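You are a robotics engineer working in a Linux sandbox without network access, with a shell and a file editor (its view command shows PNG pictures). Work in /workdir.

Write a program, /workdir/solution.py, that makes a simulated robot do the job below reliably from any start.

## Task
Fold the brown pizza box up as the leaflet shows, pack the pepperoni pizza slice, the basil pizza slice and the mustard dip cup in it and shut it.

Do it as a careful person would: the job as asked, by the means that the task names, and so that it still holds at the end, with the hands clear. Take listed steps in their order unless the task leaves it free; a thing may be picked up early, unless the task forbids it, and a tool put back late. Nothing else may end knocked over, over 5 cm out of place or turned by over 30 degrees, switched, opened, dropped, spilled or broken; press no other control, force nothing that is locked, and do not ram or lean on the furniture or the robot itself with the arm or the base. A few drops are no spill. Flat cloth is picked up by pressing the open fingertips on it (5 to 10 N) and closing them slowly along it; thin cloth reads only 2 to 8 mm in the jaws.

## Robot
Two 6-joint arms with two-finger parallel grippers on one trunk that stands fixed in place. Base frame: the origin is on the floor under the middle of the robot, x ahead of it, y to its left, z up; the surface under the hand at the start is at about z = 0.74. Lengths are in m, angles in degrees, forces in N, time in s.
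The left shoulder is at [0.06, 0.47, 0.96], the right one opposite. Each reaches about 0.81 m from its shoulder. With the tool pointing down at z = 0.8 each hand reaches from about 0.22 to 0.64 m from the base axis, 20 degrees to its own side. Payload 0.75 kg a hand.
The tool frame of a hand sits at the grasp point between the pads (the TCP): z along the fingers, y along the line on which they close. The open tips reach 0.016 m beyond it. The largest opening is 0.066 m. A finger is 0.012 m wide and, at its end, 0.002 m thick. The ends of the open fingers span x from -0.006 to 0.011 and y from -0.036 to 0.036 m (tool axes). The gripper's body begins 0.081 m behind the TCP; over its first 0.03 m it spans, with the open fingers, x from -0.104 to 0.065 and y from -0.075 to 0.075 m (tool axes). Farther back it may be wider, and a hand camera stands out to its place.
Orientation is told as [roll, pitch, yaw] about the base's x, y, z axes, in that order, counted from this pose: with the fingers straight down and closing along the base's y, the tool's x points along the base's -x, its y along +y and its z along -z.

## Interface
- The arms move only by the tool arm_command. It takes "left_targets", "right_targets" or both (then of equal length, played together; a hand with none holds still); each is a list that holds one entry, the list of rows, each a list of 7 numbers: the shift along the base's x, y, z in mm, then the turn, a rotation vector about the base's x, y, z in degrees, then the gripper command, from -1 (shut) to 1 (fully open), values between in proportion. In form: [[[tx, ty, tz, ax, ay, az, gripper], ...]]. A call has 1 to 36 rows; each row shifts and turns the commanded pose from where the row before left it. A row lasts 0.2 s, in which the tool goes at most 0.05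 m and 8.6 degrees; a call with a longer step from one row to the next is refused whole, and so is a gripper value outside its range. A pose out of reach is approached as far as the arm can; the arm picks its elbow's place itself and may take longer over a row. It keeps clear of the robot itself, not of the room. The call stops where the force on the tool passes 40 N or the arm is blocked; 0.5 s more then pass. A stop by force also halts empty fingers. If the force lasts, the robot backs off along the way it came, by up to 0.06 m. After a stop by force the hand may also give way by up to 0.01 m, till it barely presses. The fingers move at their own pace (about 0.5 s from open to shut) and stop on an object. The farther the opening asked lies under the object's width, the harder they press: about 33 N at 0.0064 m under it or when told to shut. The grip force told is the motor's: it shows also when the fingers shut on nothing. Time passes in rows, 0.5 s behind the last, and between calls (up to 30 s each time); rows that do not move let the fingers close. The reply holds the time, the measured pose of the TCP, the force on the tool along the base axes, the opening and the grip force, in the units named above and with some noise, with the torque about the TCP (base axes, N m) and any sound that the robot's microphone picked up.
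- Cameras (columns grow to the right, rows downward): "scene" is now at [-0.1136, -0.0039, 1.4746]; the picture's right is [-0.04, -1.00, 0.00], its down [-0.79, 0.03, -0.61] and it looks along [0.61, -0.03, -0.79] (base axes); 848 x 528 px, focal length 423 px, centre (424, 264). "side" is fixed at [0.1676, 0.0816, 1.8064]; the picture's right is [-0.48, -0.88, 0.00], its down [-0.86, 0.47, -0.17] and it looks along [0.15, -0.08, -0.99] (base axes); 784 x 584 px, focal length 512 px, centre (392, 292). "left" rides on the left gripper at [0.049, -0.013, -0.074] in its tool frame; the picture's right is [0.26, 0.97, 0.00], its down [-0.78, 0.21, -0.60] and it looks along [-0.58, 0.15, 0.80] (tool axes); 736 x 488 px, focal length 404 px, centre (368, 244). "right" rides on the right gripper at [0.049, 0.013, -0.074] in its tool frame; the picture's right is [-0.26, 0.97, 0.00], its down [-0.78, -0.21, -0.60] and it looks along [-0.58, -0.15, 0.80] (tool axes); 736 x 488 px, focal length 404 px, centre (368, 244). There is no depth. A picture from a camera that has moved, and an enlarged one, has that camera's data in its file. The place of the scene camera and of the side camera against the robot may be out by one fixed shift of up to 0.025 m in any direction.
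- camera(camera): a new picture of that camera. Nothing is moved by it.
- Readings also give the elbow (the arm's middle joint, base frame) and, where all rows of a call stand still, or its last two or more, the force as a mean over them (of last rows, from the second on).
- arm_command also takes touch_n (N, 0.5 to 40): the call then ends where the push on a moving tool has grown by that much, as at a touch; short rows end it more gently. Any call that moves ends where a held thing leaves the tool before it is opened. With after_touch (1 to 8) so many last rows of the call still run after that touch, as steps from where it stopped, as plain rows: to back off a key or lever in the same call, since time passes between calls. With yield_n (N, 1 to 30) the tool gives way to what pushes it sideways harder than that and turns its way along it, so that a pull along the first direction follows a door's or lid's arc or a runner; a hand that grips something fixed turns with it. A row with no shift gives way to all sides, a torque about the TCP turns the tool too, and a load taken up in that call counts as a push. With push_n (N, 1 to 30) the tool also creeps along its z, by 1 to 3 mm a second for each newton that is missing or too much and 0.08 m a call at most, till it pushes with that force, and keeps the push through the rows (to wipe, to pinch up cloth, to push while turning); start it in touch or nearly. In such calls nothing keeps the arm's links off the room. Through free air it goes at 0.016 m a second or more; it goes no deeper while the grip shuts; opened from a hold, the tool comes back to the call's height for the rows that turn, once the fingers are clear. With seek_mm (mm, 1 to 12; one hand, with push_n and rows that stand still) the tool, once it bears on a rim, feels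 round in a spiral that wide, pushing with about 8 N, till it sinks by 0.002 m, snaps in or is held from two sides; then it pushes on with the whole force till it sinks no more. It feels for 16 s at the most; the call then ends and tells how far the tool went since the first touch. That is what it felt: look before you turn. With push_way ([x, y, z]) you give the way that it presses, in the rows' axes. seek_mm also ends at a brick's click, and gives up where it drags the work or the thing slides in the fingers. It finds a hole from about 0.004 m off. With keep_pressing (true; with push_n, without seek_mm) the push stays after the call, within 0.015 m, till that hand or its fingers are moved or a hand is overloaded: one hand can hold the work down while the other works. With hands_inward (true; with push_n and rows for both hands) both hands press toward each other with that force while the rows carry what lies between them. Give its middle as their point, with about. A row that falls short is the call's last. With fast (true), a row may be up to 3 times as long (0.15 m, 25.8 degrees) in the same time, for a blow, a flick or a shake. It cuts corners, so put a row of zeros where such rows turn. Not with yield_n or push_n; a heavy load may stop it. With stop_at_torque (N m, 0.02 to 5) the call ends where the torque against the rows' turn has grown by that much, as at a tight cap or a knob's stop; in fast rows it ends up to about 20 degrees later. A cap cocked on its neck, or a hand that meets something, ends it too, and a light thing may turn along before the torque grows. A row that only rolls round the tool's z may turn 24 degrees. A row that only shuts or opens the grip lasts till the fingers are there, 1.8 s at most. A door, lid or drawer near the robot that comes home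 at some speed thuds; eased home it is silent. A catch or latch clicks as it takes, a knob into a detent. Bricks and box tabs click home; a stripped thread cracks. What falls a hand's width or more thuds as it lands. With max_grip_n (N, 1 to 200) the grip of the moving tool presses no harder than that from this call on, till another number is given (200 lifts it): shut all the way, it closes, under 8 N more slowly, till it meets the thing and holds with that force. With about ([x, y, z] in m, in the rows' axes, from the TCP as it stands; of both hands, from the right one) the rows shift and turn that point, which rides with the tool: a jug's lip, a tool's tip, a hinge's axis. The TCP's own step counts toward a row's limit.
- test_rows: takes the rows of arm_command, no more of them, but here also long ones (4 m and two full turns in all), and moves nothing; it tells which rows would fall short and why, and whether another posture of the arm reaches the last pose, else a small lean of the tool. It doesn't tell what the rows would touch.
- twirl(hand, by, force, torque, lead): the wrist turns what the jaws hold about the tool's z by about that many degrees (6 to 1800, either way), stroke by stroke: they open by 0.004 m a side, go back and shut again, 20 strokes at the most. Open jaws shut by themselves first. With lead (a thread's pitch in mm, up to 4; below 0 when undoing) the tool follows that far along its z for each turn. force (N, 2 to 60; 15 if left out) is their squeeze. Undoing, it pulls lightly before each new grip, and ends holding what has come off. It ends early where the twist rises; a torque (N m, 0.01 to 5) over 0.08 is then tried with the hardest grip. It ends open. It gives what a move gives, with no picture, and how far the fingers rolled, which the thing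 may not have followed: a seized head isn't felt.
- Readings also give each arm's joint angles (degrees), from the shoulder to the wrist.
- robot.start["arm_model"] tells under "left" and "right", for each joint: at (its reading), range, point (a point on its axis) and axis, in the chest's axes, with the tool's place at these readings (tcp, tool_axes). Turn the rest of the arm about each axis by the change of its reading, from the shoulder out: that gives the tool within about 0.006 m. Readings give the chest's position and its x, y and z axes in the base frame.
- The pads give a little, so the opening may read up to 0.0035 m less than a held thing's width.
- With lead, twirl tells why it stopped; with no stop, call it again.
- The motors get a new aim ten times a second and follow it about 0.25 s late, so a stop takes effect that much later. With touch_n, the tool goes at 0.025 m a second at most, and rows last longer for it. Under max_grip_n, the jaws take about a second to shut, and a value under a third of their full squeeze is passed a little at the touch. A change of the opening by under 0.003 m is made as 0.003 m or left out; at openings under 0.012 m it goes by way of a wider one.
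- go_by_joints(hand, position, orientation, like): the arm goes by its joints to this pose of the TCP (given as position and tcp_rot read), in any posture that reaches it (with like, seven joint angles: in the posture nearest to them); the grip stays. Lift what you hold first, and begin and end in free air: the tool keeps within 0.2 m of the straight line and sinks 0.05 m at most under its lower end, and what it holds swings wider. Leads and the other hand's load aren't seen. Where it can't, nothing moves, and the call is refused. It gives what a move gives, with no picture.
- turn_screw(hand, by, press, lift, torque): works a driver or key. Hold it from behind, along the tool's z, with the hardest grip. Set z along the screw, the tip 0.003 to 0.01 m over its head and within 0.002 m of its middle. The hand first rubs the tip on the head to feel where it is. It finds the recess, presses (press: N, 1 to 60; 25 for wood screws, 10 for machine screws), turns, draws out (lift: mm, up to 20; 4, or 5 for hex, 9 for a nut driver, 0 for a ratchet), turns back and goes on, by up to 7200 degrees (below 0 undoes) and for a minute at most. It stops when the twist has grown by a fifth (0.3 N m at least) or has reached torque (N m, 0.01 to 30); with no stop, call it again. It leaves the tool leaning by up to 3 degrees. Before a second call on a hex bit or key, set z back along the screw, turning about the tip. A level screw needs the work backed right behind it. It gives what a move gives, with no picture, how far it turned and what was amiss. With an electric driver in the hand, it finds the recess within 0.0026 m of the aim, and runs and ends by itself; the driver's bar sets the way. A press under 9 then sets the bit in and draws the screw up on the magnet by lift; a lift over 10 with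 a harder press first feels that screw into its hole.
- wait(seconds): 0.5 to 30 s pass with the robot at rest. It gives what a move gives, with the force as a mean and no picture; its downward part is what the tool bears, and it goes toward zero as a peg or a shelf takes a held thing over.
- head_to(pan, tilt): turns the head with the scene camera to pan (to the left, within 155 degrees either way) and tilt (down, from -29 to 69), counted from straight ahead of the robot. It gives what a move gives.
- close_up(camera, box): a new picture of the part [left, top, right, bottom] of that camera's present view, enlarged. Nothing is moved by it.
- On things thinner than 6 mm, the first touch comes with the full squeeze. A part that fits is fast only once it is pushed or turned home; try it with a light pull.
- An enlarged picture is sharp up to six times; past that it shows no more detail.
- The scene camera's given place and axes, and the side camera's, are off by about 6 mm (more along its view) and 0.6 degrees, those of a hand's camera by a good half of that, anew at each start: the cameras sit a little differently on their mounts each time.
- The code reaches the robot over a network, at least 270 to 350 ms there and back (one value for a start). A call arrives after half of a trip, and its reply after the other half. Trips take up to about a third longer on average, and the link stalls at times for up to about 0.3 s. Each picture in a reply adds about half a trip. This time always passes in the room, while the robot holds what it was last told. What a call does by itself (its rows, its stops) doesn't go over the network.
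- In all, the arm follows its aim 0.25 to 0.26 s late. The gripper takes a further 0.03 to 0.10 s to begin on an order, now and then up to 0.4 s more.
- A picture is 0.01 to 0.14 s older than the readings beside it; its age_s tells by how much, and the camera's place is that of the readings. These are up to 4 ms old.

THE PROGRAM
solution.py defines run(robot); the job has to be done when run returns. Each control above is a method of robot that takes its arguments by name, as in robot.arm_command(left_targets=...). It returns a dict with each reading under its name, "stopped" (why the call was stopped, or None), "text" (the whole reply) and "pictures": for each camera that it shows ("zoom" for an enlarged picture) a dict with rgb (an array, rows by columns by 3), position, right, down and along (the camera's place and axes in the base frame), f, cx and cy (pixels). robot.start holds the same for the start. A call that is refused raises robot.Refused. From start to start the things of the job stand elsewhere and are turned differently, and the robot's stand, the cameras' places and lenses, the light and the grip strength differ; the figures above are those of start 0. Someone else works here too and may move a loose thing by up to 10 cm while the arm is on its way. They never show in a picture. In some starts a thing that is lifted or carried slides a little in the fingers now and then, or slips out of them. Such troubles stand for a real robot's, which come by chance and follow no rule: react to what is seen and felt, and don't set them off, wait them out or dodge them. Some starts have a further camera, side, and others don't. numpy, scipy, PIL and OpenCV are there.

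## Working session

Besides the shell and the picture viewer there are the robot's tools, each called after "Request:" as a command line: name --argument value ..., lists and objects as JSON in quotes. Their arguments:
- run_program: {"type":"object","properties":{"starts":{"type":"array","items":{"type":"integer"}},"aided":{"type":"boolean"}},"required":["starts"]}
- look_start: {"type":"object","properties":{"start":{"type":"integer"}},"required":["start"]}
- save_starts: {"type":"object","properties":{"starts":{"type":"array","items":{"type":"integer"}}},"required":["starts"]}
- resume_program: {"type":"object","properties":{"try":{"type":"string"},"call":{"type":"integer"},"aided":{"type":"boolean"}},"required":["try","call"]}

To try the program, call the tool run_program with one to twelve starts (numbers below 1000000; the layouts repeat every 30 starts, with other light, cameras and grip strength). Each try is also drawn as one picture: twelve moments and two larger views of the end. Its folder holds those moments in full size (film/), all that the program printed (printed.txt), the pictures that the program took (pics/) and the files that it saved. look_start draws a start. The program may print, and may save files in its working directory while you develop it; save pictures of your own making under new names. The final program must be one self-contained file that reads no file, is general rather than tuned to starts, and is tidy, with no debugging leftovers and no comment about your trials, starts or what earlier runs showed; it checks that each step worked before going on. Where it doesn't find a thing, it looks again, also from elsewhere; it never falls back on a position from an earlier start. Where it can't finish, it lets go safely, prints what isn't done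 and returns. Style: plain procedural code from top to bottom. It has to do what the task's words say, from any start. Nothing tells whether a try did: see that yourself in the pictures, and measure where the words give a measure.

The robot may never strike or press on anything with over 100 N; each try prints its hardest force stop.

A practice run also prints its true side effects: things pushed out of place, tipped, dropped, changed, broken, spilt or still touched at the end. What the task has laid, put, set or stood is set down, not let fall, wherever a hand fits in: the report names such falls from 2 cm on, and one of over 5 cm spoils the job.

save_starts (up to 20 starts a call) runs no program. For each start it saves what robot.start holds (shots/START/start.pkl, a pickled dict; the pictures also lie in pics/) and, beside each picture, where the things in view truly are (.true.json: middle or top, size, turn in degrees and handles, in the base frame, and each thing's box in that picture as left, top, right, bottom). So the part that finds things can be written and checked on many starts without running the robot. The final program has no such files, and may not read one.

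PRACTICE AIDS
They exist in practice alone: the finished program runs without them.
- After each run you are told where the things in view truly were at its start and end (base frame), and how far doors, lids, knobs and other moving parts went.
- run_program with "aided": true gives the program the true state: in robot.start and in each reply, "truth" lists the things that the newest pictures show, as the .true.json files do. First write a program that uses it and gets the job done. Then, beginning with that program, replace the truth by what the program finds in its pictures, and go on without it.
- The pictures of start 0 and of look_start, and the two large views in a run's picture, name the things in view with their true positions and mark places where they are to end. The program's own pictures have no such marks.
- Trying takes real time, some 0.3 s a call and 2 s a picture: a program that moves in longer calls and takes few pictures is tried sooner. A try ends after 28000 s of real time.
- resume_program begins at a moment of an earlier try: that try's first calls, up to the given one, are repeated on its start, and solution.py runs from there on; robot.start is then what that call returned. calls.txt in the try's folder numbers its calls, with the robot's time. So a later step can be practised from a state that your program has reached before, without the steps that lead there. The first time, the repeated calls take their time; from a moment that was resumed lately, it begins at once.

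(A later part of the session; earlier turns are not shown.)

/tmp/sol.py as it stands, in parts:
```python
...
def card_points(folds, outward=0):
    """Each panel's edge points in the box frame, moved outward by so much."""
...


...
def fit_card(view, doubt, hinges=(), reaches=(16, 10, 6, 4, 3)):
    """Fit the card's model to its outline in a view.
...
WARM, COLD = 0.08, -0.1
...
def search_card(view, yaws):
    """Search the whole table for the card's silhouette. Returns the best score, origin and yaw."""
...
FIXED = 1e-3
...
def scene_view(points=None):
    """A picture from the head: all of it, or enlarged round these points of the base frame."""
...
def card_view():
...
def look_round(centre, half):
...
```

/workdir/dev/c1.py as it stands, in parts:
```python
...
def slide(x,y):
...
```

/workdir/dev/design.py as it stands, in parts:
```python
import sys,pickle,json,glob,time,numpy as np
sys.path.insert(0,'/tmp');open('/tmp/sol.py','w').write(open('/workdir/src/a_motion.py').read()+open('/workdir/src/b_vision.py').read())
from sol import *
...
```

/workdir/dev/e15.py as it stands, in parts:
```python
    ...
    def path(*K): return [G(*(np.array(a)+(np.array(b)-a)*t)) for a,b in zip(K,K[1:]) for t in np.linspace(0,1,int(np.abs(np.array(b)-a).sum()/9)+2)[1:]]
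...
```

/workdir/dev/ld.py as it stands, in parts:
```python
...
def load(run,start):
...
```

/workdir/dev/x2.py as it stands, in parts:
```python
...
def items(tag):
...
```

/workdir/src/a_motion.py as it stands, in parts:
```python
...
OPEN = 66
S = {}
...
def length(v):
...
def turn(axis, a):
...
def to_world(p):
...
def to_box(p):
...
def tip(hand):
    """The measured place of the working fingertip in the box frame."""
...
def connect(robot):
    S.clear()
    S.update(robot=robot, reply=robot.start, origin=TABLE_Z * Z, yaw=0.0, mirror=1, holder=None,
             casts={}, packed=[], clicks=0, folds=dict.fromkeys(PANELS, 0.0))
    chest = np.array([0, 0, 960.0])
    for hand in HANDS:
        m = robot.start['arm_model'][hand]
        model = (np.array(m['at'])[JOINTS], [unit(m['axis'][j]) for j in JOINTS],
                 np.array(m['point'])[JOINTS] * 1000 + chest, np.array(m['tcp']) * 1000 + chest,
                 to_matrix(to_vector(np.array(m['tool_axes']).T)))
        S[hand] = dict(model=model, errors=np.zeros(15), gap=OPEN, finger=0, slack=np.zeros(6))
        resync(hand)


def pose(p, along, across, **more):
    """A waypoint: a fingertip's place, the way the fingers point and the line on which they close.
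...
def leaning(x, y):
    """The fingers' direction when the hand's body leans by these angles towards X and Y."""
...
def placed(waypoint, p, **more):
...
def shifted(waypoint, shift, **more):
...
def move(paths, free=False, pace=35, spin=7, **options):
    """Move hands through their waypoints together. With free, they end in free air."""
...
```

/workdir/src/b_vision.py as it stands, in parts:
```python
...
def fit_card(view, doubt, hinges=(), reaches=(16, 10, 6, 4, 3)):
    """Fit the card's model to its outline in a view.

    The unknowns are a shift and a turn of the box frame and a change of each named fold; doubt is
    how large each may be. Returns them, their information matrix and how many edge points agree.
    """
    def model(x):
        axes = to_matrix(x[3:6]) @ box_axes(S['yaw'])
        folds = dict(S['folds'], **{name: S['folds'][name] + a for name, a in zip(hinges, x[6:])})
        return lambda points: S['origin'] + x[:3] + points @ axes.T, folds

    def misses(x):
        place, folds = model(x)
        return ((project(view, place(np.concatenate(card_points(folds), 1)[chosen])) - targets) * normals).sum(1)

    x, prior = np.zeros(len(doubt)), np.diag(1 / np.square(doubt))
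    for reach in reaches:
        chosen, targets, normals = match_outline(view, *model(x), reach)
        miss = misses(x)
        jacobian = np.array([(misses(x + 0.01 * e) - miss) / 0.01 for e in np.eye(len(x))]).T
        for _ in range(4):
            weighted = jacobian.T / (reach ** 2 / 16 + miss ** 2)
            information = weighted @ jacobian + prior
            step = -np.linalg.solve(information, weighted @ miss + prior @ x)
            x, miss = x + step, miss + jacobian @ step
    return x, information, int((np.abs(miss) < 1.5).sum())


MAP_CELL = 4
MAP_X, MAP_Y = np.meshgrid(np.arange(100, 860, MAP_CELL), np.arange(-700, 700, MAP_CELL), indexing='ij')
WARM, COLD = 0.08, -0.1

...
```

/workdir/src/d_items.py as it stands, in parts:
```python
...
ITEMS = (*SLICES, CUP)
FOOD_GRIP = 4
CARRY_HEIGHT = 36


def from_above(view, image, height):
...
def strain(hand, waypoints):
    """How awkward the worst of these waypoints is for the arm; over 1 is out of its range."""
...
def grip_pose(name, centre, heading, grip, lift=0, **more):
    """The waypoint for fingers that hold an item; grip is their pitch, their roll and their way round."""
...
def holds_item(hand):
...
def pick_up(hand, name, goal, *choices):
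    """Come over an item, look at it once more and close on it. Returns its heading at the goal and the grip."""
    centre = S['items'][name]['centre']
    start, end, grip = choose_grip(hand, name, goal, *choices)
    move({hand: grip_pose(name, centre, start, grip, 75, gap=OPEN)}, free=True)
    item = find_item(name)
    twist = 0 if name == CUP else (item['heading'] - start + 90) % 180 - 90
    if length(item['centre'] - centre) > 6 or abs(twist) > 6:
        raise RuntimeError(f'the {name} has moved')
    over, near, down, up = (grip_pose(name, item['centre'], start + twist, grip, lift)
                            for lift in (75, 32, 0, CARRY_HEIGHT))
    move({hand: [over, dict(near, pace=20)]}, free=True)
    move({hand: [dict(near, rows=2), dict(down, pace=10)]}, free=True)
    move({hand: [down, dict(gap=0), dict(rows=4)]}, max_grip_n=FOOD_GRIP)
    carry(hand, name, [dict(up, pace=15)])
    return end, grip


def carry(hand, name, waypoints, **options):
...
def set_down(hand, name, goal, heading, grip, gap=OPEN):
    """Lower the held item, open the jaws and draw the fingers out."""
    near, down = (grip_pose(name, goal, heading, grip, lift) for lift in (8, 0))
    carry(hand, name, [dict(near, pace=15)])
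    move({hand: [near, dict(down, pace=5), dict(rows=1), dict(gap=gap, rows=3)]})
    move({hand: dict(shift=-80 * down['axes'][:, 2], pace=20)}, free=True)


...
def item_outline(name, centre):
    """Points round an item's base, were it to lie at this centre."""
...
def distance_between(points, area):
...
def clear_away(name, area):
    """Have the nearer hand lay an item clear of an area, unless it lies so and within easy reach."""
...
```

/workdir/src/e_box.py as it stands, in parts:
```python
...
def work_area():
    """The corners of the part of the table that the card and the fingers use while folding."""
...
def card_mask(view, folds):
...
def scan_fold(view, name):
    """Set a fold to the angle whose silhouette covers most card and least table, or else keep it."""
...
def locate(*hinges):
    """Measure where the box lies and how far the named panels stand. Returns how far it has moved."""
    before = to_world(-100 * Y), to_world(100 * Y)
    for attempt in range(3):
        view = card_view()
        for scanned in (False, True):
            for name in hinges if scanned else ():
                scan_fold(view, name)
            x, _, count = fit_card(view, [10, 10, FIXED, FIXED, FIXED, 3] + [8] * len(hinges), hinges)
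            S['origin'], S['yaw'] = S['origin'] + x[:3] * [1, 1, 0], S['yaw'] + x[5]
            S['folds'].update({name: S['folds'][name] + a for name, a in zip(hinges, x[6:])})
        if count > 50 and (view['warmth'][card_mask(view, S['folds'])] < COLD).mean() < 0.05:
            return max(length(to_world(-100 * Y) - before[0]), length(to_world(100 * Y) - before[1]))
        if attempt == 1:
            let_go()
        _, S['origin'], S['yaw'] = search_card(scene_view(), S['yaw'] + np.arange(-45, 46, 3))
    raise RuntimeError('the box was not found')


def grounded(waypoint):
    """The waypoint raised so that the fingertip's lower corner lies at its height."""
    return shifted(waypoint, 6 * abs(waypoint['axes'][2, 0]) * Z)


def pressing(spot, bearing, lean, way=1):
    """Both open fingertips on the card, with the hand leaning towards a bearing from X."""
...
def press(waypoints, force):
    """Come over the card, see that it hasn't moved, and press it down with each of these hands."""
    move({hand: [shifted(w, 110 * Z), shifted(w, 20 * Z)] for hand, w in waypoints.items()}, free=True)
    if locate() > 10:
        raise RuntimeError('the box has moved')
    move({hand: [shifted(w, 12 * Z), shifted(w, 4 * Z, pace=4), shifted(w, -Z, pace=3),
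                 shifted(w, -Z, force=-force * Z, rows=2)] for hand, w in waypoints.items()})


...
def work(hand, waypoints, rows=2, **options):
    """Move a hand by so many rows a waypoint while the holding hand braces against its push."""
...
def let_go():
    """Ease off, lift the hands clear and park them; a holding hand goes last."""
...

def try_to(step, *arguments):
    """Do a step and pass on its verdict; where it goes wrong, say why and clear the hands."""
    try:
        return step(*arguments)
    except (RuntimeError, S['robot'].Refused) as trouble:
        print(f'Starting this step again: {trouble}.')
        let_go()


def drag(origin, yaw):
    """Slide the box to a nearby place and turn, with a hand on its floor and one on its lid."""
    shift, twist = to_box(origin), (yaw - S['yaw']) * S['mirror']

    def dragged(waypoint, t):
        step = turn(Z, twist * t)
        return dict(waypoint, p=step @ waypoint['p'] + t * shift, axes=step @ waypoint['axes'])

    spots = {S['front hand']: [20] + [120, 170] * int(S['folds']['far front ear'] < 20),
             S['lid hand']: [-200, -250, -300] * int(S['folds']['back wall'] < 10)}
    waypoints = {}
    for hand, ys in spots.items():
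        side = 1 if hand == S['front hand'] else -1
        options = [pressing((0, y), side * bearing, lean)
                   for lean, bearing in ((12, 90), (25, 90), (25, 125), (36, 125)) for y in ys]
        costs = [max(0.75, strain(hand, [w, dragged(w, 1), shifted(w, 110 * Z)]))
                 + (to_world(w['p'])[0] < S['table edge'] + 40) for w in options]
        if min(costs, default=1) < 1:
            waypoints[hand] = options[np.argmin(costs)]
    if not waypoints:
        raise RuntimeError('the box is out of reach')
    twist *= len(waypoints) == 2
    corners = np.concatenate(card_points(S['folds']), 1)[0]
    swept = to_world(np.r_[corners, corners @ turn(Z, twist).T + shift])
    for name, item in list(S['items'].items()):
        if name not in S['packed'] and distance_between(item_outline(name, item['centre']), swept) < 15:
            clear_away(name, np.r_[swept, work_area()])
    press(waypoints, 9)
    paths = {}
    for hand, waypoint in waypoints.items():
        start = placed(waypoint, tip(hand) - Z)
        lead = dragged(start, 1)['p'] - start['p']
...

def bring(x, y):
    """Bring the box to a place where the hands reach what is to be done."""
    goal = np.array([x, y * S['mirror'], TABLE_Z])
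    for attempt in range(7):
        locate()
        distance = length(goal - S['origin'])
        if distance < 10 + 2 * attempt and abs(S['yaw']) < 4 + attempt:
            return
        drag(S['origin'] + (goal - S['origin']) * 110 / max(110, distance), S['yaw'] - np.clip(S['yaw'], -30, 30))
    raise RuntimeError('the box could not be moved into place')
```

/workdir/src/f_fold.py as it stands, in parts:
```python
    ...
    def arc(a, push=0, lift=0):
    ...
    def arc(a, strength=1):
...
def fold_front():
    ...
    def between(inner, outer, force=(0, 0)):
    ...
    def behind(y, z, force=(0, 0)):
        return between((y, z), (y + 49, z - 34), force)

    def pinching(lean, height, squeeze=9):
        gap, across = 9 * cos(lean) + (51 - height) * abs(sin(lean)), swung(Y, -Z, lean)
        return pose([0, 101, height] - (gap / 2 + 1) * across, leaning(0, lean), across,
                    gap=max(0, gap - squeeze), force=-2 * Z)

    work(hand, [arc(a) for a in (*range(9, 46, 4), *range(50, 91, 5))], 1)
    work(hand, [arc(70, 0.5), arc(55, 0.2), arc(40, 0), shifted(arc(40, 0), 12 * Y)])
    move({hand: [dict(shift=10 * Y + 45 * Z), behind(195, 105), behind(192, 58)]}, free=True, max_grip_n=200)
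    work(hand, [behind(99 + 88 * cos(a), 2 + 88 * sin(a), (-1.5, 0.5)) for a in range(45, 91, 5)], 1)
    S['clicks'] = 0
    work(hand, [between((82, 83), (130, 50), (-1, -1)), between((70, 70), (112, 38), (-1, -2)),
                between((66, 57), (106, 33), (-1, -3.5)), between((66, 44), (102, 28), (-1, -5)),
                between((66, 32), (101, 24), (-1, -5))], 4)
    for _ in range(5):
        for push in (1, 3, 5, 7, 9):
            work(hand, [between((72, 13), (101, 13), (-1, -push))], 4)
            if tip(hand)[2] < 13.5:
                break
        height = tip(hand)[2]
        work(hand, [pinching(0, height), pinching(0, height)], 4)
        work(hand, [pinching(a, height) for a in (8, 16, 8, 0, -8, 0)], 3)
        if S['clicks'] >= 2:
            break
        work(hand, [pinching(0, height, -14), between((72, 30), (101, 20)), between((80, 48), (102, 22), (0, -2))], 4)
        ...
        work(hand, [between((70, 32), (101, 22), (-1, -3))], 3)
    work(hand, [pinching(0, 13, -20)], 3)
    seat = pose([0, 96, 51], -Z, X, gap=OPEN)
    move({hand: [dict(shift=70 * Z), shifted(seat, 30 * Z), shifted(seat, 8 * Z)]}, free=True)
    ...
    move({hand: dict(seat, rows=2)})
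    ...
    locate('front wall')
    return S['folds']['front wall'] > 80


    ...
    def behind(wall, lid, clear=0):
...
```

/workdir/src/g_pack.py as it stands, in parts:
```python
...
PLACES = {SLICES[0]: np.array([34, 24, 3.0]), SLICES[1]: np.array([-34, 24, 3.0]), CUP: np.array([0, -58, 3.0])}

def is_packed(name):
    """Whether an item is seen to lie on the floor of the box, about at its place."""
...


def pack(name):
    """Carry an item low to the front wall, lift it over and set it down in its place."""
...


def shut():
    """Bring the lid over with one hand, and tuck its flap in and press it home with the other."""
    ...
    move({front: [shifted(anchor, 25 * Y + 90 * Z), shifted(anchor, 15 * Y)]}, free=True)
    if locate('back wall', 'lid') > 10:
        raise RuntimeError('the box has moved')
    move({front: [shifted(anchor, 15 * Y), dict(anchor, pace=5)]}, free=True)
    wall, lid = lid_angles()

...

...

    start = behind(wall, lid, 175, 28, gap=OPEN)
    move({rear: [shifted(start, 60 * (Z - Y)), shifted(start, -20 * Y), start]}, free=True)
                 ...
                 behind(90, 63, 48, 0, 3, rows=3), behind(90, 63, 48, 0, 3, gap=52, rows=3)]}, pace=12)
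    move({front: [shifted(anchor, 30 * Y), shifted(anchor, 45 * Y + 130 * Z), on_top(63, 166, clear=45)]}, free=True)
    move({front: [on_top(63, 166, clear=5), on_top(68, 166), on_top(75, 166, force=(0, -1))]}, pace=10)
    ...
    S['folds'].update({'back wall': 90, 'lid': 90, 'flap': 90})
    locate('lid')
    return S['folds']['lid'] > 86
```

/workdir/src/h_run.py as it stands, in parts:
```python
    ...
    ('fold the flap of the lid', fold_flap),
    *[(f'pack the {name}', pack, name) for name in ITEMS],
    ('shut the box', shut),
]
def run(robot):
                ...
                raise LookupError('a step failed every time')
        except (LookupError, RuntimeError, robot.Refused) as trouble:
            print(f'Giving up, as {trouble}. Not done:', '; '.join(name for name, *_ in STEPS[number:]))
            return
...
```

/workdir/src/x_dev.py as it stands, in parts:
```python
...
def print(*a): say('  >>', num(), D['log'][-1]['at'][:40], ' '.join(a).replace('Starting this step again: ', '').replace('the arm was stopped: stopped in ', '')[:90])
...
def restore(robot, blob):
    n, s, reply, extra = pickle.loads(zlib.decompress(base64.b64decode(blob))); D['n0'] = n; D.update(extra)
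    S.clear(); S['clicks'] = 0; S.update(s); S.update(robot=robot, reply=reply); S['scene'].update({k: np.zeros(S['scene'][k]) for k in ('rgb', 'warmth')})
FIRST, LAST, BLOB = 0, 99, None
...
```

```bash
cd /workdir && python3 - <<'E'
def edit(p,*pairs):
    s=open(p).read()
    for a,b in pairs:
        if isinstance(a,tuple):
            i=s.index(a[0]);j=s.index(a[1],i) if a[1] else len(s);s=s[:i]+b+s[j:]
        else:
            assert a in s,a;s=s.replace(a,b)
    open(p,'w').write(s)
open('dev/ed.py','w').write('''def edit(p,*pairs):
    p='/workdir/src/'+p;s=open(p).read()
    for a,b in pairs:
        if isinstance(a,tuple):
            i=s.index(a[0]);j=s.index(a[1],i) if a[1] else len(s);s=s[:i]+b+s[j:]
        else:
            assert a in s,a;s=s.replace(a,b)
    open(p,'w').write(s)
''')
edit('src/a_motion.py',("casts={}, packed=[], clicks=0,","load=None, casts={}, clicks=0,"))
edit('src/f_fold.py',
(("    def pinching(lean","    work(hand, [arc(a) for a in (*range(9, 46, 4)"),'''    def pinching(lean, height, gap=0):
        return pose([0, 95.5, height], leaning(0, lean), Y, gap=gap, force=-2 * Z)

'''),
(("    for _ in range(5):\n        for push in (1, 3","    seat = pose([0, 96, 51]"),'''    for _ in range(4):
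        for push in (2, 4, 6, 8, 10):
            work(hand, [between((72, 12), (101, 12), (-1, -push))], 4)
            height = tip(hand)[2]
            if height < 13:
                break
        work(hand, [pinching(lean, height) for lean in (0, 0, 0, 8, 16, 8, 0, -8, 0)], 3)
        work(hand, [pinching(0, height, 30)], 3)
        if S['clicks'] >= 2:
            break
'''),
("    return S['folds']['front wall'] > 80","    S['locked'] = S['folds']['front wall'] > 80\n    return S['locked']"))
edit('src/a_motion.py',("load=None, casts={},","load=None, locked=False, casts={},"))
edit('src/d_items.py',
("    carry(hand, name, [dict(up, pace=15)])\n","    S['load'] = hand, name, item['centre'], start + twist, grip\n    carry(hand, name, [dict(up, pace=15)])\n"),
("    move({hand: dict(shift=-80 * down['axes'][:, 2], pace=20)}, free=True)\n",'''    S['load'] = None
    move({hand: dict(shift=-80 * down['axes'][:, 2], pace=20)}, free=True)


def put_back():
    """Lay an item that is still in the fingers down where it was taken."""
    load, S['load'] = S['load'], None
    if load and holds_item(load[0]):
        hand = load[0]
        move({hand: [dict(shift=(WALL_CLEARANCE + 6 - tip(hand)[2]) * Z, gap=0),
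                     grip_pose(*load[1:], WALL_CLEARANCE)]}, free=True)
        set_down(*load)
'''),
("CARRY_HEIGHT = 36\n","CARRY_HEIGHT = 36\nWALL_CLEARANCE = 59\n"))
edit('src/e_box.py',
(("    before = to_world(-100 * Y)","def grounded"),'''    before, ends = (S['origin'], S['yaw'], dict(S['folds'])), to_world(np.array([-100 * Y, 100 * Y]))
    for _ in range(3):
        view = card_view()
        for scanned in (False, True):
            for name in hinges if scanned else ():
                scan_fold(view, name)
            x, _, count = fit_card(view, [10, 10, FIXED, FIXED, FIXED, 3] + [8] * len(hinges), hinges)
            S['origin'], S['yaw'] = S['origin'] + x[:3] * [1, 1, 0], S['yaw'] + x[5]
            S['folds'].update({name: S['folds'][name] + a for name, a in zip(hinges, x[6:])})
        if count > 50 and (view['warmth'][card_mask(view, S['folds'])] < COLD).mean() < 0.05:
            return max(map(length, to_world(np.array([-100 * Y, 100 * Y])) - ends))
        _, S['origin'], S['yaw'] = search_card(scene_view(), before[1] + np.arange(-45, 46, 3))
    S['origin'], S['yaw'], S['folds'] = before
    raise RuntimeError('the box was not found')


def confirm_place(*hinges):
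    if locate(*hinges) > 10:
        raise RuntimeError('the box has moved')


'''),
("""    if locate() > 10:
        raise RuntimeError('the box has moved')
    move({hand: [shifted(w, 12""","""    confirm_place()
    move({hand: [shifted(w, 12"""),
(("def try_to","def bring"),'''def try_to(step, *arguments):
    """Do a step and pass on its verdict; where it goes wrong, say why and free the hands."""
    try:
        return step(*arguments)
    except (RuntimeError, S['robot'].Refused) as trouble:
        print(f'Starting this step again: {trouble}.')
        free_hands()


def free_hands():
    for _ in range(3):
        try:
            put_back()
            return let_go()
        except (RuntimeError, S['robot'].Refused) as trouble:
            print(f'While freeing the hands: {trouble}.')


def dragged(waypoint, shift, twist):
    step = turn(Z, twist)
    return dict(waypoint, p=step @ waypoint['p'] + shift, axes=step @ waypoint['axes'])


def drag(shift, twist):
    """Slide and turn the card a little, with a hand on its floor and one on its lid."""
    spots = {S['front hand']: [20] + [120, 170] * int(S['folds']['far front ear'] < 20),
             S['lid hand']: [-200, -250, -300]}
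    waypoints = {}
    for hand, ys in spots.items():
        side = 1 if hand == S['front hand'] else -1
        options = [pressing((0, y), side * bearing, lean)
                   for lean, bearing in ((12, 90), (25, 90), (25, 125), (36, 125)) for y in ys]
        costs = [max(0.75, strain(hand, [w, dragged(w, shift, twist), shifted(w, 110 * Z)]))
                 + (to_world(w['p'])[0] < S['table edge'] + 40) for w in options]
        if min(costs) < 1:
            waypoints[hand] = options[np.argmin(costs)]
    if not waypoints:
        raise RuntimeError('the box is out of reach')
    if len(waypoints) == 1 and (length(shift) > 30 or S['lid hand'] in waypoints):
        twist = 0
    corners = np.concatenate(card_points(S['folds']), 1)[0]
    swept = to_world(np.r_[corners, corners @ turn(Z, twist).T + shift])
    for name, item in list(S['items'].items()):
        if distance_between(item_outline(name, item['centre']), swept) < 15:
            clear_away(name, np.r_[swept, work_area()])
    press(waypoints, 9)
    paths = {}
    for hand, waypoint in waypoints.items():
        start = placed(waypoint, tip(hand) - Z)
        lead = dragged(start, shift, twist)['p'] - start['p']
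        force = 4.5 * lead / max(5, length(lead)) - 9 * Z
        paths[hand] = [dict(dragged(start, t * shift, t * twist), force=force, rows=4) for t in (0.25, 0.5, 0.75, 1)]
    move(paths)
    ends = {hand: placed(path[-1], tip(hand), rows=2) for hand, path in paths.items()}
    move({hand: [dict(end, force=-9 * Z), dict(end, force=0 * Z)] for hand, end in ends.items()})
    S['origin'], S['yaw'] = to_world(shift), S['yaw'] + twist * S['mirror']


def tow(shift, twist):
    """Slide and turn the box a little, holding it by its locked front wall."""
    hand = S['front hand']
    grip = min((pose([0, 95.5, 33], -Z, way * Y) for way in (1, -1)),
               key=lambda w: strain(hand, [w, dragged(w, shift, twist)]))
    move({hand: [shifted(grip, 110 * Z, gap=50), shifted(grip, 40 * Z)]}, free=True)
    confirm_place()
    move({hand: [dict(grip, pace=15), dict(gap=0), dict(rows=4)]}, max_grip_n=15)
    move({hand: [dragged(grip, t * shift, t * twist) for t in (0.25, 0.5, 0.75, 1)] + [dict(gap=40, rows=3)]}, pace=12)
    S['origin'], S['yaw'] = to_world(shift), S['yaw'] + twist * S['mirror']


'''),
(("        drag(S['origin'] + (goal","    raise RuntimeError('the box could not"),'''        slide = tow if S['locked'] else drag
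        slide(to_box(goal) * 110 / max(110, distance), -np.clip(S['yaw'], -30, 30) * S['mirror'])
        let_go()
'''))
edit('src/g_pack.py',
(("    if locate() > 10:\n        set_down","def shut"),'''    confirm_place()
    over = grip_pose(name, to_world(PLACES[name]), heading, grip, CARRY_HEIGHT if inside else WALL_CLEARANCE - 3)
    carry(hand, name, [over] if inside else [grip_pose(name, to_world(gate), heading, grip, WALL_CLEARANCE), over])
    set_down(hand, name, to_world(PLACES[name]), heading, grip, 59)
    let_go()


def pack_items():
    """Pack the items in their order, till all are seen in their places."""
    for _ in range(8):
        locate()
        missing = [name for name in ITEMS if not is_packed(name)]
        if not missing:
            return True
        try_to(pack, missing[0])


'''),
("""    if locate('back wall', 'lid') > 10:
        raise RuntimeError('the box has moved')
""","    confirm_place('back wall', 'lid')\n"),
(("    start = behind(wall, lid, 175","    move({front: [shifted(anchor, 30 * Y)"),'''    stages = [(wall + 12, lid + 4, 165), (wall + 26, lid + 7, 140), (72, 26, 100), (82, 28, 70)] if wall + lid < 70 else []
    distance = 175 if stages else np.interp(wall + lid, [70, 125], [140, 55])
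    stages += [stage for stage in ((90, 33, 55, 0, 1), (90, 45, 50, 0, 2)) if 90 + stage[1] > wall + lid]
    start = behind(wall, lid, distance, 28, gap=OPEN)
    move({rear: [shifted(start, 60 * (Z - Y)), shifted(start, -20 * Y), start]}, free=True)
    move({rear: [behind(wall, lid, distance - 3, 8), *[behind(*stage) for stage in stages], behind(90, 55, 48, 0, 2.5, rows=3),
                 behind(90, 63, 48, 0, 3, rows=3), behind(90, 63, 48, 0, 3, gap=52, rows=3)]}, pace=12)
'''),
("    locate('lid')\n    return S['folds']['lid'] > 86","    locate('lid')\n    return S['folds']['lid'] > 86"))
edit('src/h_run.py',
("    *[(f'pack the {name}', pack, name) for name in ITEMS],\n","    ('pack the slices and the cup', pack_items),\n"),
("""        except (LookupError, RuntimeError, robot.Refused) as trouble:
""","""        except LookupError as trouble:
            free_hands()
"""))
edit('src/x_dev.py',("S['clicks'] = 0;","S.update(clicks=0, load=None, locked=False);"))
E
grep -n "drag(" dev/dry3.py src/*.py | cut -c1-120; cat > /tmp/e.py <<'E'
TRIES=2
E
./mk /tmp/e.py; python3 -c "import solution"; python3 dev/lays.py | cut -c1-150
```

```text
src/e_box.py:120:def drag(shift, twist):
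0 box(387,65,176) pps(351,388,-86) bps(444,413,85) mdc(506,-392,157) ['i', 'rbe', 'bw', 'rlw', 'rs', 'l', 'lbe', 'iw', 'wt', 'fw', 'llw', 'lf']
1 box(459,85,166) pps(437,397,-123) bps(594,357,-77) mdc(518,-459,115) 
2 box(448,121,-179) pps(328,361,17) bps(584,386,-21) mdc(616,-373,-42) 
3 box(444,-94,28) pps(454,358,146) bps(664,381,179) mdc(500,-410,-117) 
4 box(427,38,173) pps(607,314,-76) bps(484,370,163) mdc(521,-404,120) 
5 box(443,88,-174) pps(387,403,167) bps(606,325,-5) mdc(544,-426,-41) 
6 box(437,-44,15) pps(331,443,-89) bps(584,385,105) mdc(440,-454,173) 
7 box(465,116,167) pps(421,442,-107) bps(681,480,-128) mdc(501,-364,20) 
8 box(383,21,171) pps(360,416,42) bps(578,314,153) mdc(405,-421,79) 
9 box(435,95,-179) pps(401,391,125) bps(641,388,27) mdc(394,-335,-127) 
10 box(399,18,165) pps(467,389,-121) bps(630,337,-136) mdc(509,-440,101) 
11 box(449,218,161) pps(383,497,116) bps(623,433,-111) mdc(355,-419,40) 
12 box(412,76,156) pps(344,397,-96) bps(596,326,-58) mdc(346,-407,28) 
13 box(481,-8,-167) pps(355,390,34) bps(660,299,169) mdc(438,-439,-78) 
14 box(443,121,169) pps(498,504,-166) bps(528,360,162) mdc(533,-383,8) 
15 box(474,101,-172) pps(461,381,99) bps(583,365,161) mdc(467,-448,-68) 
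16 box(378,127,-177) pps(421,470,-64) bps(586,380,135) mdc(413,-346,-141) 
17 box(448,91,178) pps(362,402,159) bps(589,346,-129) mdc(467,-462,130) 
18 box(429,35,161) pps(512,310,3) bps(681,401,-68) mdc(541,-357,24) 
19 box(365,142,-172) pps(358,478,-178) bps(506,428,-50) mdc(349,-309,-129) 
```

```bash
cd /workdir && python3 - <<'E'
import sys;sys.path.insert(0,'dev')
from ed import edit
edit('g_pack.py',(("def is_packed","def pack("),'''def unpacked():
    """The items that are not seen to lie on the floor of the box, about at their places."""
    locate()
    found = look_round(S['origin'], 150)
    S['items'].update(found)
    return [name for name in ITEMS
            if name not in found or np.abs(to_box(found[name]['centre']) - PLACES[name]).max() > 15]


'''),("""        locate()
        missing = [name for name in ITEMS if not is_packed(name)]
""","        missing = unpacked()\n"))
E
./mk /tmp/e.py; python3 -c "import solution"
```

```text
(no output)
```

Request:
run_program --starts '[3,6,1,13,7,18]' --aided true

```text
start 3: the program ran to its end; ended at 1153 s after 460 calls; force stops 0; side effects: none; picture: runs/063_start3/film.png
truly, at the start (base frame, m): brown pizza box middle [0.444, -0.094, 0.741], turned 28.0 degrees; pepperoni pizza slice middle [0.454, 0.358, 0.75], turned 146.0 degrees; brown pizza box inside top [0.443, -0.093, 0.743], turned 28.0 degrees; basil pizza slice middle [0.664, 0.381, 0.75], turned 179.0 degrees; mustard dip cup middle [0.5, -0.41, 0.754], turned -117.0 degrees; brown pizza box right lid wing middle [0.426, 0.173, 0.741], turned to 0.0 degrees (shut 90.0, open 0.0); brown pizza box lid middle [0.331, 0.119, 0.741], turned to -0.0 degrees (shut 90.0, open 0.0); brown pizza box lid flap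 middle [0.278, 0.22, 0.741], turned to 0.0 degrees (shut 90.0, open 0.0); brown pizza box left back ear middle [0.282, -0.041, 0.741], turned to 0.0 degrees (shut 90.0, open 0.0); brown pizza box left side middle [0.339, -0.149, 0.741], turned to 0.0 degrees (shut 90.0, open 0.0); brown pizza box back wall middle [0.386, 0.015, 0.741], turned to -0.0 degrees (shut 90.0, open 0.0); brown pizza box right back ear middle [0.491, 0.069, 0.741], turned to 0.0 degrees (shut 90.0, open 0.0); brown pizza box left lid wing middle [0.234, 0.072, 0.741], turned to 0.0 degrees (shut 90.0, open 0.0); brown pizza box left front ear middle [0.398, -0.26, 0.741], turned to -0.0 degrees (shut 90.0, open 0.0); brown pizza box front wall middle [0.502, -0.203, 0.741], turned to -0.0 degrees (shut 90.0, open 0.0); brown pizza box wall top middle [0.514, -0.227, 0.741], turned to -0.0 degrees (shut 90.0, open 0.0)
truly, at the end (base frame, m): brown pizza box middle [0.375, -0.015, 0.741], turned -1.0 degrees; brown pizza box inside top [0.375, -0.013, 0.743], turned -1.0 degrees; basil pizza slice middle [0.34, -0.04, 0.753], turned -91.0 degrees; mustard dip cup middle [0.375, 0.041, 0.757], turned -117.0 degrees; brown pizza box wall top middle [0.374, -0.111, 0.79], turned to 88.6 degrees (shut 90.0, open 0.0)
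truly, parts that move: brown pizza box right lid wing turns from 90 (shut) to 0 (open) degrees: 0 at the start, 0 to 145.1 on the way, 87.8 at the end; brown pizza box lid turns from 90 (shut) to 0 (open) degrees: -0 at the start, -0 to 92.5 on the way, 92.5 at the end; brown pizza box lid flap turns from 90 (shut) to 0 (open) degrees: 0 at the start, -22.3 to 126.7 on the way, 87.7 at the end; brown pizza box left back ear turns from 90 (shut) to 0 (open) degrees: 0 at the start, -43.6 to 161.4 on the way, 89.6 at the end; brown pizza box left side turns from 90 (shut) to 0 (open) degrees: 0 at the start, 0 to 151.1 on the way, 89.4 at the end; brown pizza box back wall turns from 90 (shut) to 0 (open) degrees: -0 at the start, -0 to 90.5 on the way, 89.7 at the end; brown pizza box right back ear turns from 90 (shut) to 0 (open) degrees: 0 at the start, -59 to 159.6 on the way, 89.6 at the end; brown pizza box left lid wing turns from 90 (shut) to 0 (open) degrees: 0 at the start, 0 to 145.5 on the way, 87.8 at the end

start 6: the program ran to its end; ended at 1150 s after 439 calls; force stops 0; side effects: none; picture: runs/063_start6/film.png
truly, at the start (base frame, m): brown pizza box middle [0.437, -0.044, 0.741], turned 15.0 degrees; pepperoni pizza slice middle [0.331, 0.443, 0.75], turned -89.0 degrees; brown pizza box inside top [0.436, -0.042, 0.743], turned 15.0 degrees; basil pizza slice middle [0.584, 0.385, 0.75], turned 105.0 degrees; mustard dip cup middle [0.44, -0.454, 0.754], turned 173.0 degrees; brown pizza box left side middle [0.323, -0.075, 0.741], turned to 0.0 degrees (shut 90.0, open 0.0); brown pizza box left front ear middle [0.357, -0.196, 0.741], turned to -0.0 degrees (shut 90.0, open 0.0); brown pizza box lid middle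 [0.373, 0.189, 0.741], turned to 0.0 degrees (shut 90.0, open 0.0); brown pizza box front wall middle [0.47, -0.163, 0.741], turned to -0.0 degrees (shut 90.0, open 0.0); brown pizza box lid flap middle [0.342, 0.298, 0.741], turned to 0.0 degrees (shut 90.0, open 0.0); brown pizza box left lid wing middle [0.267, 0.163, 0.741], turned to 0.0 degrees (shut 90.0, open 0.0); brown pizza box wall top middle [0.477, -0.189, 0.741], turned to -0.0 degrees (shut 90.0, open 0.0); brown pizza box left back ear middle [0.29, 0.043, 0.741], turned to 0.0 degrees (shut 90.0, open 0.0); brown pizza box right lid wing middle [0.476, 0.221, 0.741], turned to 0.0 degrees (shut 90.0, open 0.0); brown pizza box inner wall middle [0.484, -0.215, 0.741], turned to 0.0 degrees (shut 90.0, open 0.0); brown pizza box back wall middle [0.404, 0.075, 0.741], turned to -0.0 degrees (shut 90.0, open 0.0)
truly, at the end (base frame, m): brown pizza box middle [0.364, -0.01, 0.741], turned 1.0 degrees; pepperoni pizza slice middle [0.401, -0.035, 0.753], turned -90.0 degrees; brown pizza box inside top [0.364, -0.008, 0.743], turned 1.0 degrees; basil pizza slice middle [0.331, -0.033, 0.753], turned 91.0 degrees; mustard dip cup middle [0.366, 0.048, 0.757], turned 171.0 degrees; brown pizza box wall top middle [0.366, -0.106, 0.79], turned to 89.8 degrees (shut 90.0, open 0.0)
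truly, parts that move: brown pizza box left side turns from 90 (shut) to 0 (open) degrees: 0 at the start, 0 to 153 on the way, 89.9 at the end; brown pizza box left front ear turns from 90 (shut) to 0 (open) degrees: -0 at the start, -51.4 to 160.4 on the way, 89.6 at the end; brown pizza box lid turns from 90 (shut) to 0 (open) degrees: 0 at the start, 0 to 92.6 on the way, 92.6 at the end; brown pizza box front wall turns from 90 (shut) to 0 (open) degrees: -0 at the start, -0 to 90.6 on the way, 89.4 at the end; brown pizza box lid flap turns from 90 (shut) to 0 (open) degrees: 0 at the start, -25.8 to 127.1 on the way, 87.4 at the end; brown pizza box left lid wing turns from 90 (shut) to 0 (open) degrees: 0 at the start, 0 to 146.5 on the way, 87.8 at the end; brown pizza box wall top turns from 90 (shut) to 0 (open) degrees: -0 at the start, -0.1 to 98.4 on the way, 89.8 at the end; brown pizza box left back ear turns from 90 (shut) to 0 (open) degrees: 0 at the start, -51.4 to 160.9 on the way, 89.6 at the end

start 1: the program ran to its end; ended at 1111 s after 417 calls; force stops 0; side effects: none; picture: runs/063_start1/film.png
truly, at the start (base frame, m): brown pizza box middle [0.459, 0.085, 0.741], turned 166.0 degrees; pepperoni pizza slice middle [0.437, 0.397, 0.75], turned -123.0 degrees; brown pizza box inside top [0.459, 0.083, 0.743], turned 166.0 degrees; basil pizza slice middle [0.594, 0.357, 0.75], turned -77.0 degrees; mustard dip cup middle [0.518, -0.459, 0.754], turned 115.0 degrees; brown pizza box right lid wing middle [0.295, -0.126, 0.741], turned to 0.0 degrees (shut 90.0, open 0.0); brown pizza box lid middle [0.401, -0.149, 0.741], turned to 0.0 degrees (shut 90.0, open 0.0); brown pizza box right back ear middle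 [0.315, -0.006, 0.741], turned to 0.0 degrees (shut 90.0, open 0.0); brown pizza box back wall middle [0.429, -0.035, 0.741], turned to -0.0 degrees (shut 90.0, open 0.0); brown pizza box right front ear middle [0.375, 0.235, 0.741], turned to -0.0 degrees (shut 90.0, open 0.0); brown pizza box lid flap middle [0.373, -0.259, 0.741], turned to 0.0 degrees (shut 90.0, open 0.0); brown pizza box left lid wing middle [0.505, -0.179, 0.741], turned to 0.0 degrees (shut 90.0, open 0.0); brown pizza box left back ear middle [0.544, -0.063, 0.741], turned to 0.0 degrees (shut 90.0, open 0.0); brown pizza box right side middle [0.345, 0.114, 0.741], turned to 0.0 degrees (shut 90.0, open 0.0); brown pizza box wall top middle [0.496, 0.231, 0.741], turned to -0.0 degrees (shut 90.0, open 0.0); brown pizza box front wall middle [0.489, 0.204, 0.741], turned to -0.0 degrees (shut 90.0, open 0.0)
truly, at the end (base frame, m): brown pizza box middle [0.383, 0.024, 0.741], turned -180.0 degrees; pepperoni pizza slice middle [0.418, 0.047, 0.753], turned -89.0 degrees; brown pizza box inside top [0.383, 0.022, 0.743], turned -180.0 degrees; basil pizza slice middle [0.349, 0.05, 0.753], turned -89.0 degrees; mustard dip cup middle [0.384, -0.033, 0.757], turned 117.0 degrees; brown pizza box wall top middle [0.382, 0.12, 0.79], turned to 89.6 degrees (shut 90.0, open 0.0); brown pizza box front wall middle [0.382, 0.123, 0.766], turned to 89.4 degrees (shut 90.0, open 0.0)
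truly, parts that move: brown pizza box right lid wing turns from 90 (shut) to 0 (open) degrees: 0 at the start, 0 to 147.6 on the way, 87.9 at the end; brown pizza box lid turns from 90 (shut) to 0 (open) degrees: 0 at the start, 0 to 93.4 on the way, 93.2 at the end; brown pizza box right back ear turns from 90 (shut) to 0 (open) degrees: 0 at the start, -47 to 162.8 on the way, 89.5 at the end; brown pizza box back wall turns from 90 (shut) to 0 (open) degrees: -0 at the start, -0 to 90.5 on the way, 89.1 at the end; brown pizza box right front ear turns from 90 (shut) to 0 (open) degrees: -0 at the start, -47 to 161.9 on the way, 89.6 at the end; brown pizza box lid flap turns from 90 (shut) to 0 (open) degrees: 0 at the start, -24.6 to 127 on the way, 86.7 at the end; brown pizza box left lid wing turns from 90 (shut) to 0 (open) degrees: 0 at the start, 0 to 146.8 on the way, 87.8 at the end; brown pizza box left back ear turns from 90 (shut) to 0 (open) degrees: 0 at the start, -36.4 to 160.2 on the way, 89.5 at the end

start 13: the program ran to its end; ended at 1039 s after 414 calls; force stops 0; side effects: none; picture: runs/063_start13/film.png
truly, at the start (base frame, m): brown pizza box middle [0.481, -0.008, 0.741], turned -167.0 degrees; pepperoni pizza slice middle [0.355, 0.39, 0.75], turned 34.0 degrees; brown pizza box inside top [0.482, -0.01, 0.743], turned -167.0 degrees; basil pizza slice middle [0.66, 0.299, 0.75], turned 169.0 degrees; mustard dip cup middle [0.438, -0.439, 0.754], turned -78.0 degrees; brown pizza box inner wall middle [0.441, 0.165, 0.741], turned to 0.0 degrees (shut 90.0, open 0.0); brown pizza box wall top middle [0.447, 0.139, 0.741], turned to -0.0 degrees (shut 90.0, open 0.0); brown pizza box right front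 ear middle [0.338, 0.087, 0.741], turned to -0.0 degrees (shut 90.0, open 0.0); brown pizza box front wall middle [0.453, 0.112, 0.741], turned to -0.0 degrees (shut 90.0, open 0.0); brown pizza box left front ear middle [0.568, 0.141, 0.741], turned to -0.0 degrees (shut 90.0, open 0.0); brown pizza box right side middle [0.366, -0.035, 0.741], turned to 0.0 degrees (shut 90.0, open 0.0); brown pizza box right back ear middle [0.394, -0.154, 0.741], turned to 0.0 degrees (shut 90.0, open 0.0); brown pizza box left side middle [0.596, 0.019, 0.741], turned to 0.0 degrees (shut 90.0, open 0.0); brown pizza box right lid wing middle [0.432, -0.271, 0.741], turned to 0.0 degrees (shut 90.0, open 0.0); brown pizza box back wall middle [0.509, -0.128, 0.741], turned to -0.0 degrees (shut 90.0, open 0.0); brown pizza box lid middle [0.536, -0.243, 0.741], turned to 0.0 degrees (shut 90.0, open 0.0)
truly, at the end (base frame, m): brown pizza box middle [0.376, 0.025, 0.741], turned -180.0 degrees; pepperoni pizza slice middle [0.41, 0.053, 0.753], turned 91.0 degrees; basil pizza slice middle [0.342, 0.048, 0.753], turned 91.0 degrees; mustard dip cup middle [0.378, -0.033, 0.757], turned -80.0 degrees; brown pizza box wall top middle [0.376, 0.121, 0.79], turned to 87.5 degrees (shut 90.0, open 0.0); brown pizza box front wall middle [0.376, 0.124, 0.766], turned to 89.4 degrees (shut 90.0, open 0.0)
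truly, parts that move: brown pizza box inner wall turns from 90 (shut) to 0 (open) degrees: 0 at the start, -1.5 to 109.5 on the way, 91.6 at the end; brown pizza box wall top turns from 90 (shut) to 0 (open) degrees: -0 at the start, -0 to 97.8 on the way, 87.5 at the end; brown pizza box right front ear turns from 90 (shut) to 0 (open) degrees: -0 at the start, -39.8 to 162.3 on the way, 89.6 at the end; brown pizza box front wall turns from 90 (shut) to 0 (open) degrees: -0 at the start, -0 to 90.3 on the way, 89.4 at the end; brown pizza box left front ear turns from 90 (shut) to 0 (open) degrees: -0 at the start, -50.9 to 161.9 on the way, 89.6 at the end; brown pizza box right side turns from 90 (shut) to 0 (open) degrees: 0 at the start, 0 to 150.2 on the way, 89.4 at the end; brown pizza box right back ear turns from 90 (shut) to 0 (open) degrees: 0 at the start, -39.8 to 163.4 on the way, 89.6 at the end; brown pizza box left side turns from 90 (shut) to 0 (open) degrees: 0 at the start, 0 to 151.4 on the way, 89.4 at the end

start 7: the program ran to its end; ended at 162 s after 88 calls; force stops 0; side effects: pizza basil broken; pizza basil was dropped, not set down; basil pizza slice was let fall 15 cm into its place; picture: runs/063_start7/film.png
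truly, at the start (base frame, m): brown pizza box middle [0.465, 0.116, 0.741], turned 167.0 degrees; pepperoni pizza slice middle [0.421, 0.442, 0.75], turned -107.0 degrees; brown pizza box inside top [0.464, 0.114, 0.743], turned 167.0 degrees; basil pizza slice middle [0.681, 0.48, 0.75], turned -128.0 degrees; mustard dip cup middle [0.501, -0.364, 0.754], turned 20.0 degrees; brown pizza box right front ear middle [0.378, 0.264, 0.741], turned to -0.0 degrees (shut 90.0, open 0.0); brown pizza box inner wall middle [0.505, 0.289, 0.741], turned to 0.0 degrees (shut 90.0, open 0.0); brown pizza box wall top middle [0.499, 0.262, 0.741], turned to -0.0 degrees (shut 90.0, open 0.0); brown pizza box front wall middle [0.492, 0.236, 0.741], turned to -0.0 degrees (shut 90.0, open 0.0); brown pizza box right side middle [0.35, 0.142, 0.741], turned to 0.0 degrees (shut 90.0, open 0.0); brown pizza box left front ear middle [0.608, 0.211, 0.741], turned to -0.0 degrees (shut 90.0, open 0.0); brown pizza box left side middle [0.58, 0.089, 0.741], turned to 0.0 degrees (shut 90.0, open 0.0); brown pizza box lid flap middle [0.385, -0.23, 0.741], turned to 0.0 degrees (shut 90.0, open 0.0); brown pizza box right back ear middle [0.322, 0.022, 0.741], turned to 0.0 degrees (shut 90.0, open 0.0)
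truly, at the end (base frame, m): brown pizza box middle [0.395, 0.036, 0.742], turned 179.0 degrees; pepperoni pizza slice middle [0.421, 0.442, 0.75], turned -107.0 degrees; brown pizza box inside top [0.395, 0.034, 0.743], turned 179.0 degrees; basil pizza slice middle [0.586, 0.488, 0.75], turned -94.0 degrees; mustard dip cup middle [0.553, -0.401, 0.754], turned 20.0 degrees; brown pizza box lid flap middle [0.389, -0.319, 0.742], turned to 0.0 degrees (shut 90.0, open 0.0); brown pizza box inner wall middle [0.398, 0.213, 0.742], turned to -0.0 degrees (shut 90.0, open 0.0); brown pizza box right lid wing middle [0.283, -0.207, 0.742], turned to 0.0 degrees (shut 90.0, open 0.0); brown pizza box lid middle [0.391, -0.206, 0.741], turned to -0.0 degrees (shut 90.0, open 0.0); brown pizza box wall top middle [0.397, 0.186, 0.742], turned to 0.0 degrees (shut 90.0, open 0.0); brown pizza box left lid wing middle [0.499, -0.211, 0.742], turned to 0.0 degrees (shut 90.0, open 0.0); brown pizza box right front ear middle [0.279, 0.162, 0.742], turned to 0.0 degrees (shut 90.0, open 0.0); brown pizza box front wall middle [0.397, 0.159, 0.742], turned to 0.0 degrees (shut 90.0, open 0.0)
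truly, parts that move: brown pizza box right front ear turns from 90 (shut) to 0 (open) degrees: -0 at the start, -0 to -0 on the way, 0 at the end; brown pizza box inner wall turns from 90 (shut) to 0 (open) degrees: 0 at the start, 0 to 0 on the way, -0 at the end; brown pizza box wall top turns from 90 (shut) to 0 (open) degrees: -0 at the start, -0 to -0 on the way, 0 at the end; brown pizza box front wall turns from 90 (shut) to 0 (open) degrees: -0 at the start, -0 to -0 on the way, 0 at the end; brown pizza box right side turns from 90 (shut) to 0 (open) degrees: 0 at the start, 0 to 0 on the way, 0 at the end; brown pizza box left front ear turns from 90 (shut) to 0 (open) degrees: -0 at the start, -0 to -0 on the way, 0 at the end; brown pizza box left side turns from 90 (shut) to 0 (open) degrees: 0 at the start, 0 to 0.2 on the way, 0.2 at the end; brown pizza box lid flap turns from 90 (shut) to 0 (open) degrees: 0 at the start, 0 to 0 on the way, 0 at the end

start 18: the program ran to its end; ended at 1145 s after 464 calls; force stops 0; side effects: none; picture: runs/063_start18/film.png
truly, at the start (base frame, m): brown pizza box middle [0.429, 0.035, 0.741], turned 161.0 degrees; pepperoni pizza slice middle [0.512, 0.31, 0.75], turned 3.0 degrees; brown pizza box inside top [0.429, 0.033, 0.743], turned 161.0 degrees; basil pizza slice middle [0.681, 0.401, 0.75], turned -68.0 degrees; mustard dip cup middle [0.541, -0.357, 0.754], turned 24.0 degrees; brown pizza box right back ear middle [0.278, -0.043, 0.741], turned to 0.0 degrees (shut 90.0, open 0.0); brown pizza box right lid wing middle [0.247, -0.161, 0.741], turned to 0.0 degrees (shut 90.0, open 0.0); brown pizza box back wall middle [0.389, -0.082, 0.741], turned to -0.0 degrees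 (shut 90.0, open 0.0); brown pizza box right front ear middle [0.358, 0.191, 0.741], turned to -0.0 degrees (shut 90.0, open 0.0); brown pizza box right side middle [0.318, 0.073, 0.741], turned to 0.0 degrees (shut 90.0, open 0.0); brown pizza box lid middle [0.351, -0.193, 0.741], turned to 0.0 degrees (shut 90.0, open 0.0); brown pizza box wall top middle [0.478, 0.177, 0.741], turned to -0.0 degrees (shut 90.0, open 0.0); brown pizza box inner wall middle [0.487, 0.203, 0.741], turned to 0.0 degrees (shut 90.0, open 0.0); brown pizza box front wall middle [0.47, 0.151, 0.741], turned to -0.0 degrees (shut 90.0, open 0.0); brown pizza box left back ear middle [0.501, -0.12, 0.741], turned to 0.0 degrees (shut 90.0, open 0.0); brown pizza box lid flap middle [0.314, -0.301, 0.741], turned to 0.0 degrees (shut 90.0, open 0.0)
truly, at the end (base frame, m): brown pizza box middle [0.366, 0.017, 0.741], turned 179.0 degrees; pepperoni pizza slice middle [0.403, 0.037, 0.753], turned -91.0 degrees; brown pizza box inside top [0.366, 0.015, 0.743], turned 179.0 degrees; basil pizza slice middle [0.333, 0.045, 0.753], turned -91.0 degrees; mustard dip cup middle [0.367, -0.037, 0.757], turned 26.0 degrees; brown pizza box wall top middle [0.368, 0.113, 0.79], turned to 88.1 degrees (shut 90.0, open 0.0)
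truly, parts that move: brown pizza box right back ear turns from 90 (shut) to 0 (open) degrees: 0 at the start, -38.7 to 162.2 on the way, 89.5 at the end; brown pizza box right lid wing turns from 90 (shut) to 0 (open) degrees: 0 at the start, 0 to 148.4 on the way, 88.4 at the end; brown pizza box back wall turns from 90 (shut) to 0 (open) degrees: -0 at the start, -2.1 to 90.5 on the way, 88.4 at the end; brown pizza box right front ear turns from 90 (shut) to 0 (open) degrees: -0 at the start, -38.8 to 161 on the way, 89.6 at the end; brown pizza box right side turns from 90 (shut) to 0 (open) degrees: 0 at the start, 0 to 149.5 on the way, 89.5 at the end; brown pizza box lid turns from 90 (shut) to 0 (open) degrees: 0 at the start, 0 to 93.9 on the way, 93.9 at the end; brown pizza box wall top turns from 90 (shut) to 0 (open) degrees: -0 at the start, -0 to 98.4 on the way, 88.1 at the end; brown pizza box inner wall turns from 90 (shut) to 0 (open) degrees: 0 at the start, -1.4 to 99.2 on the way, 91 at the end
```

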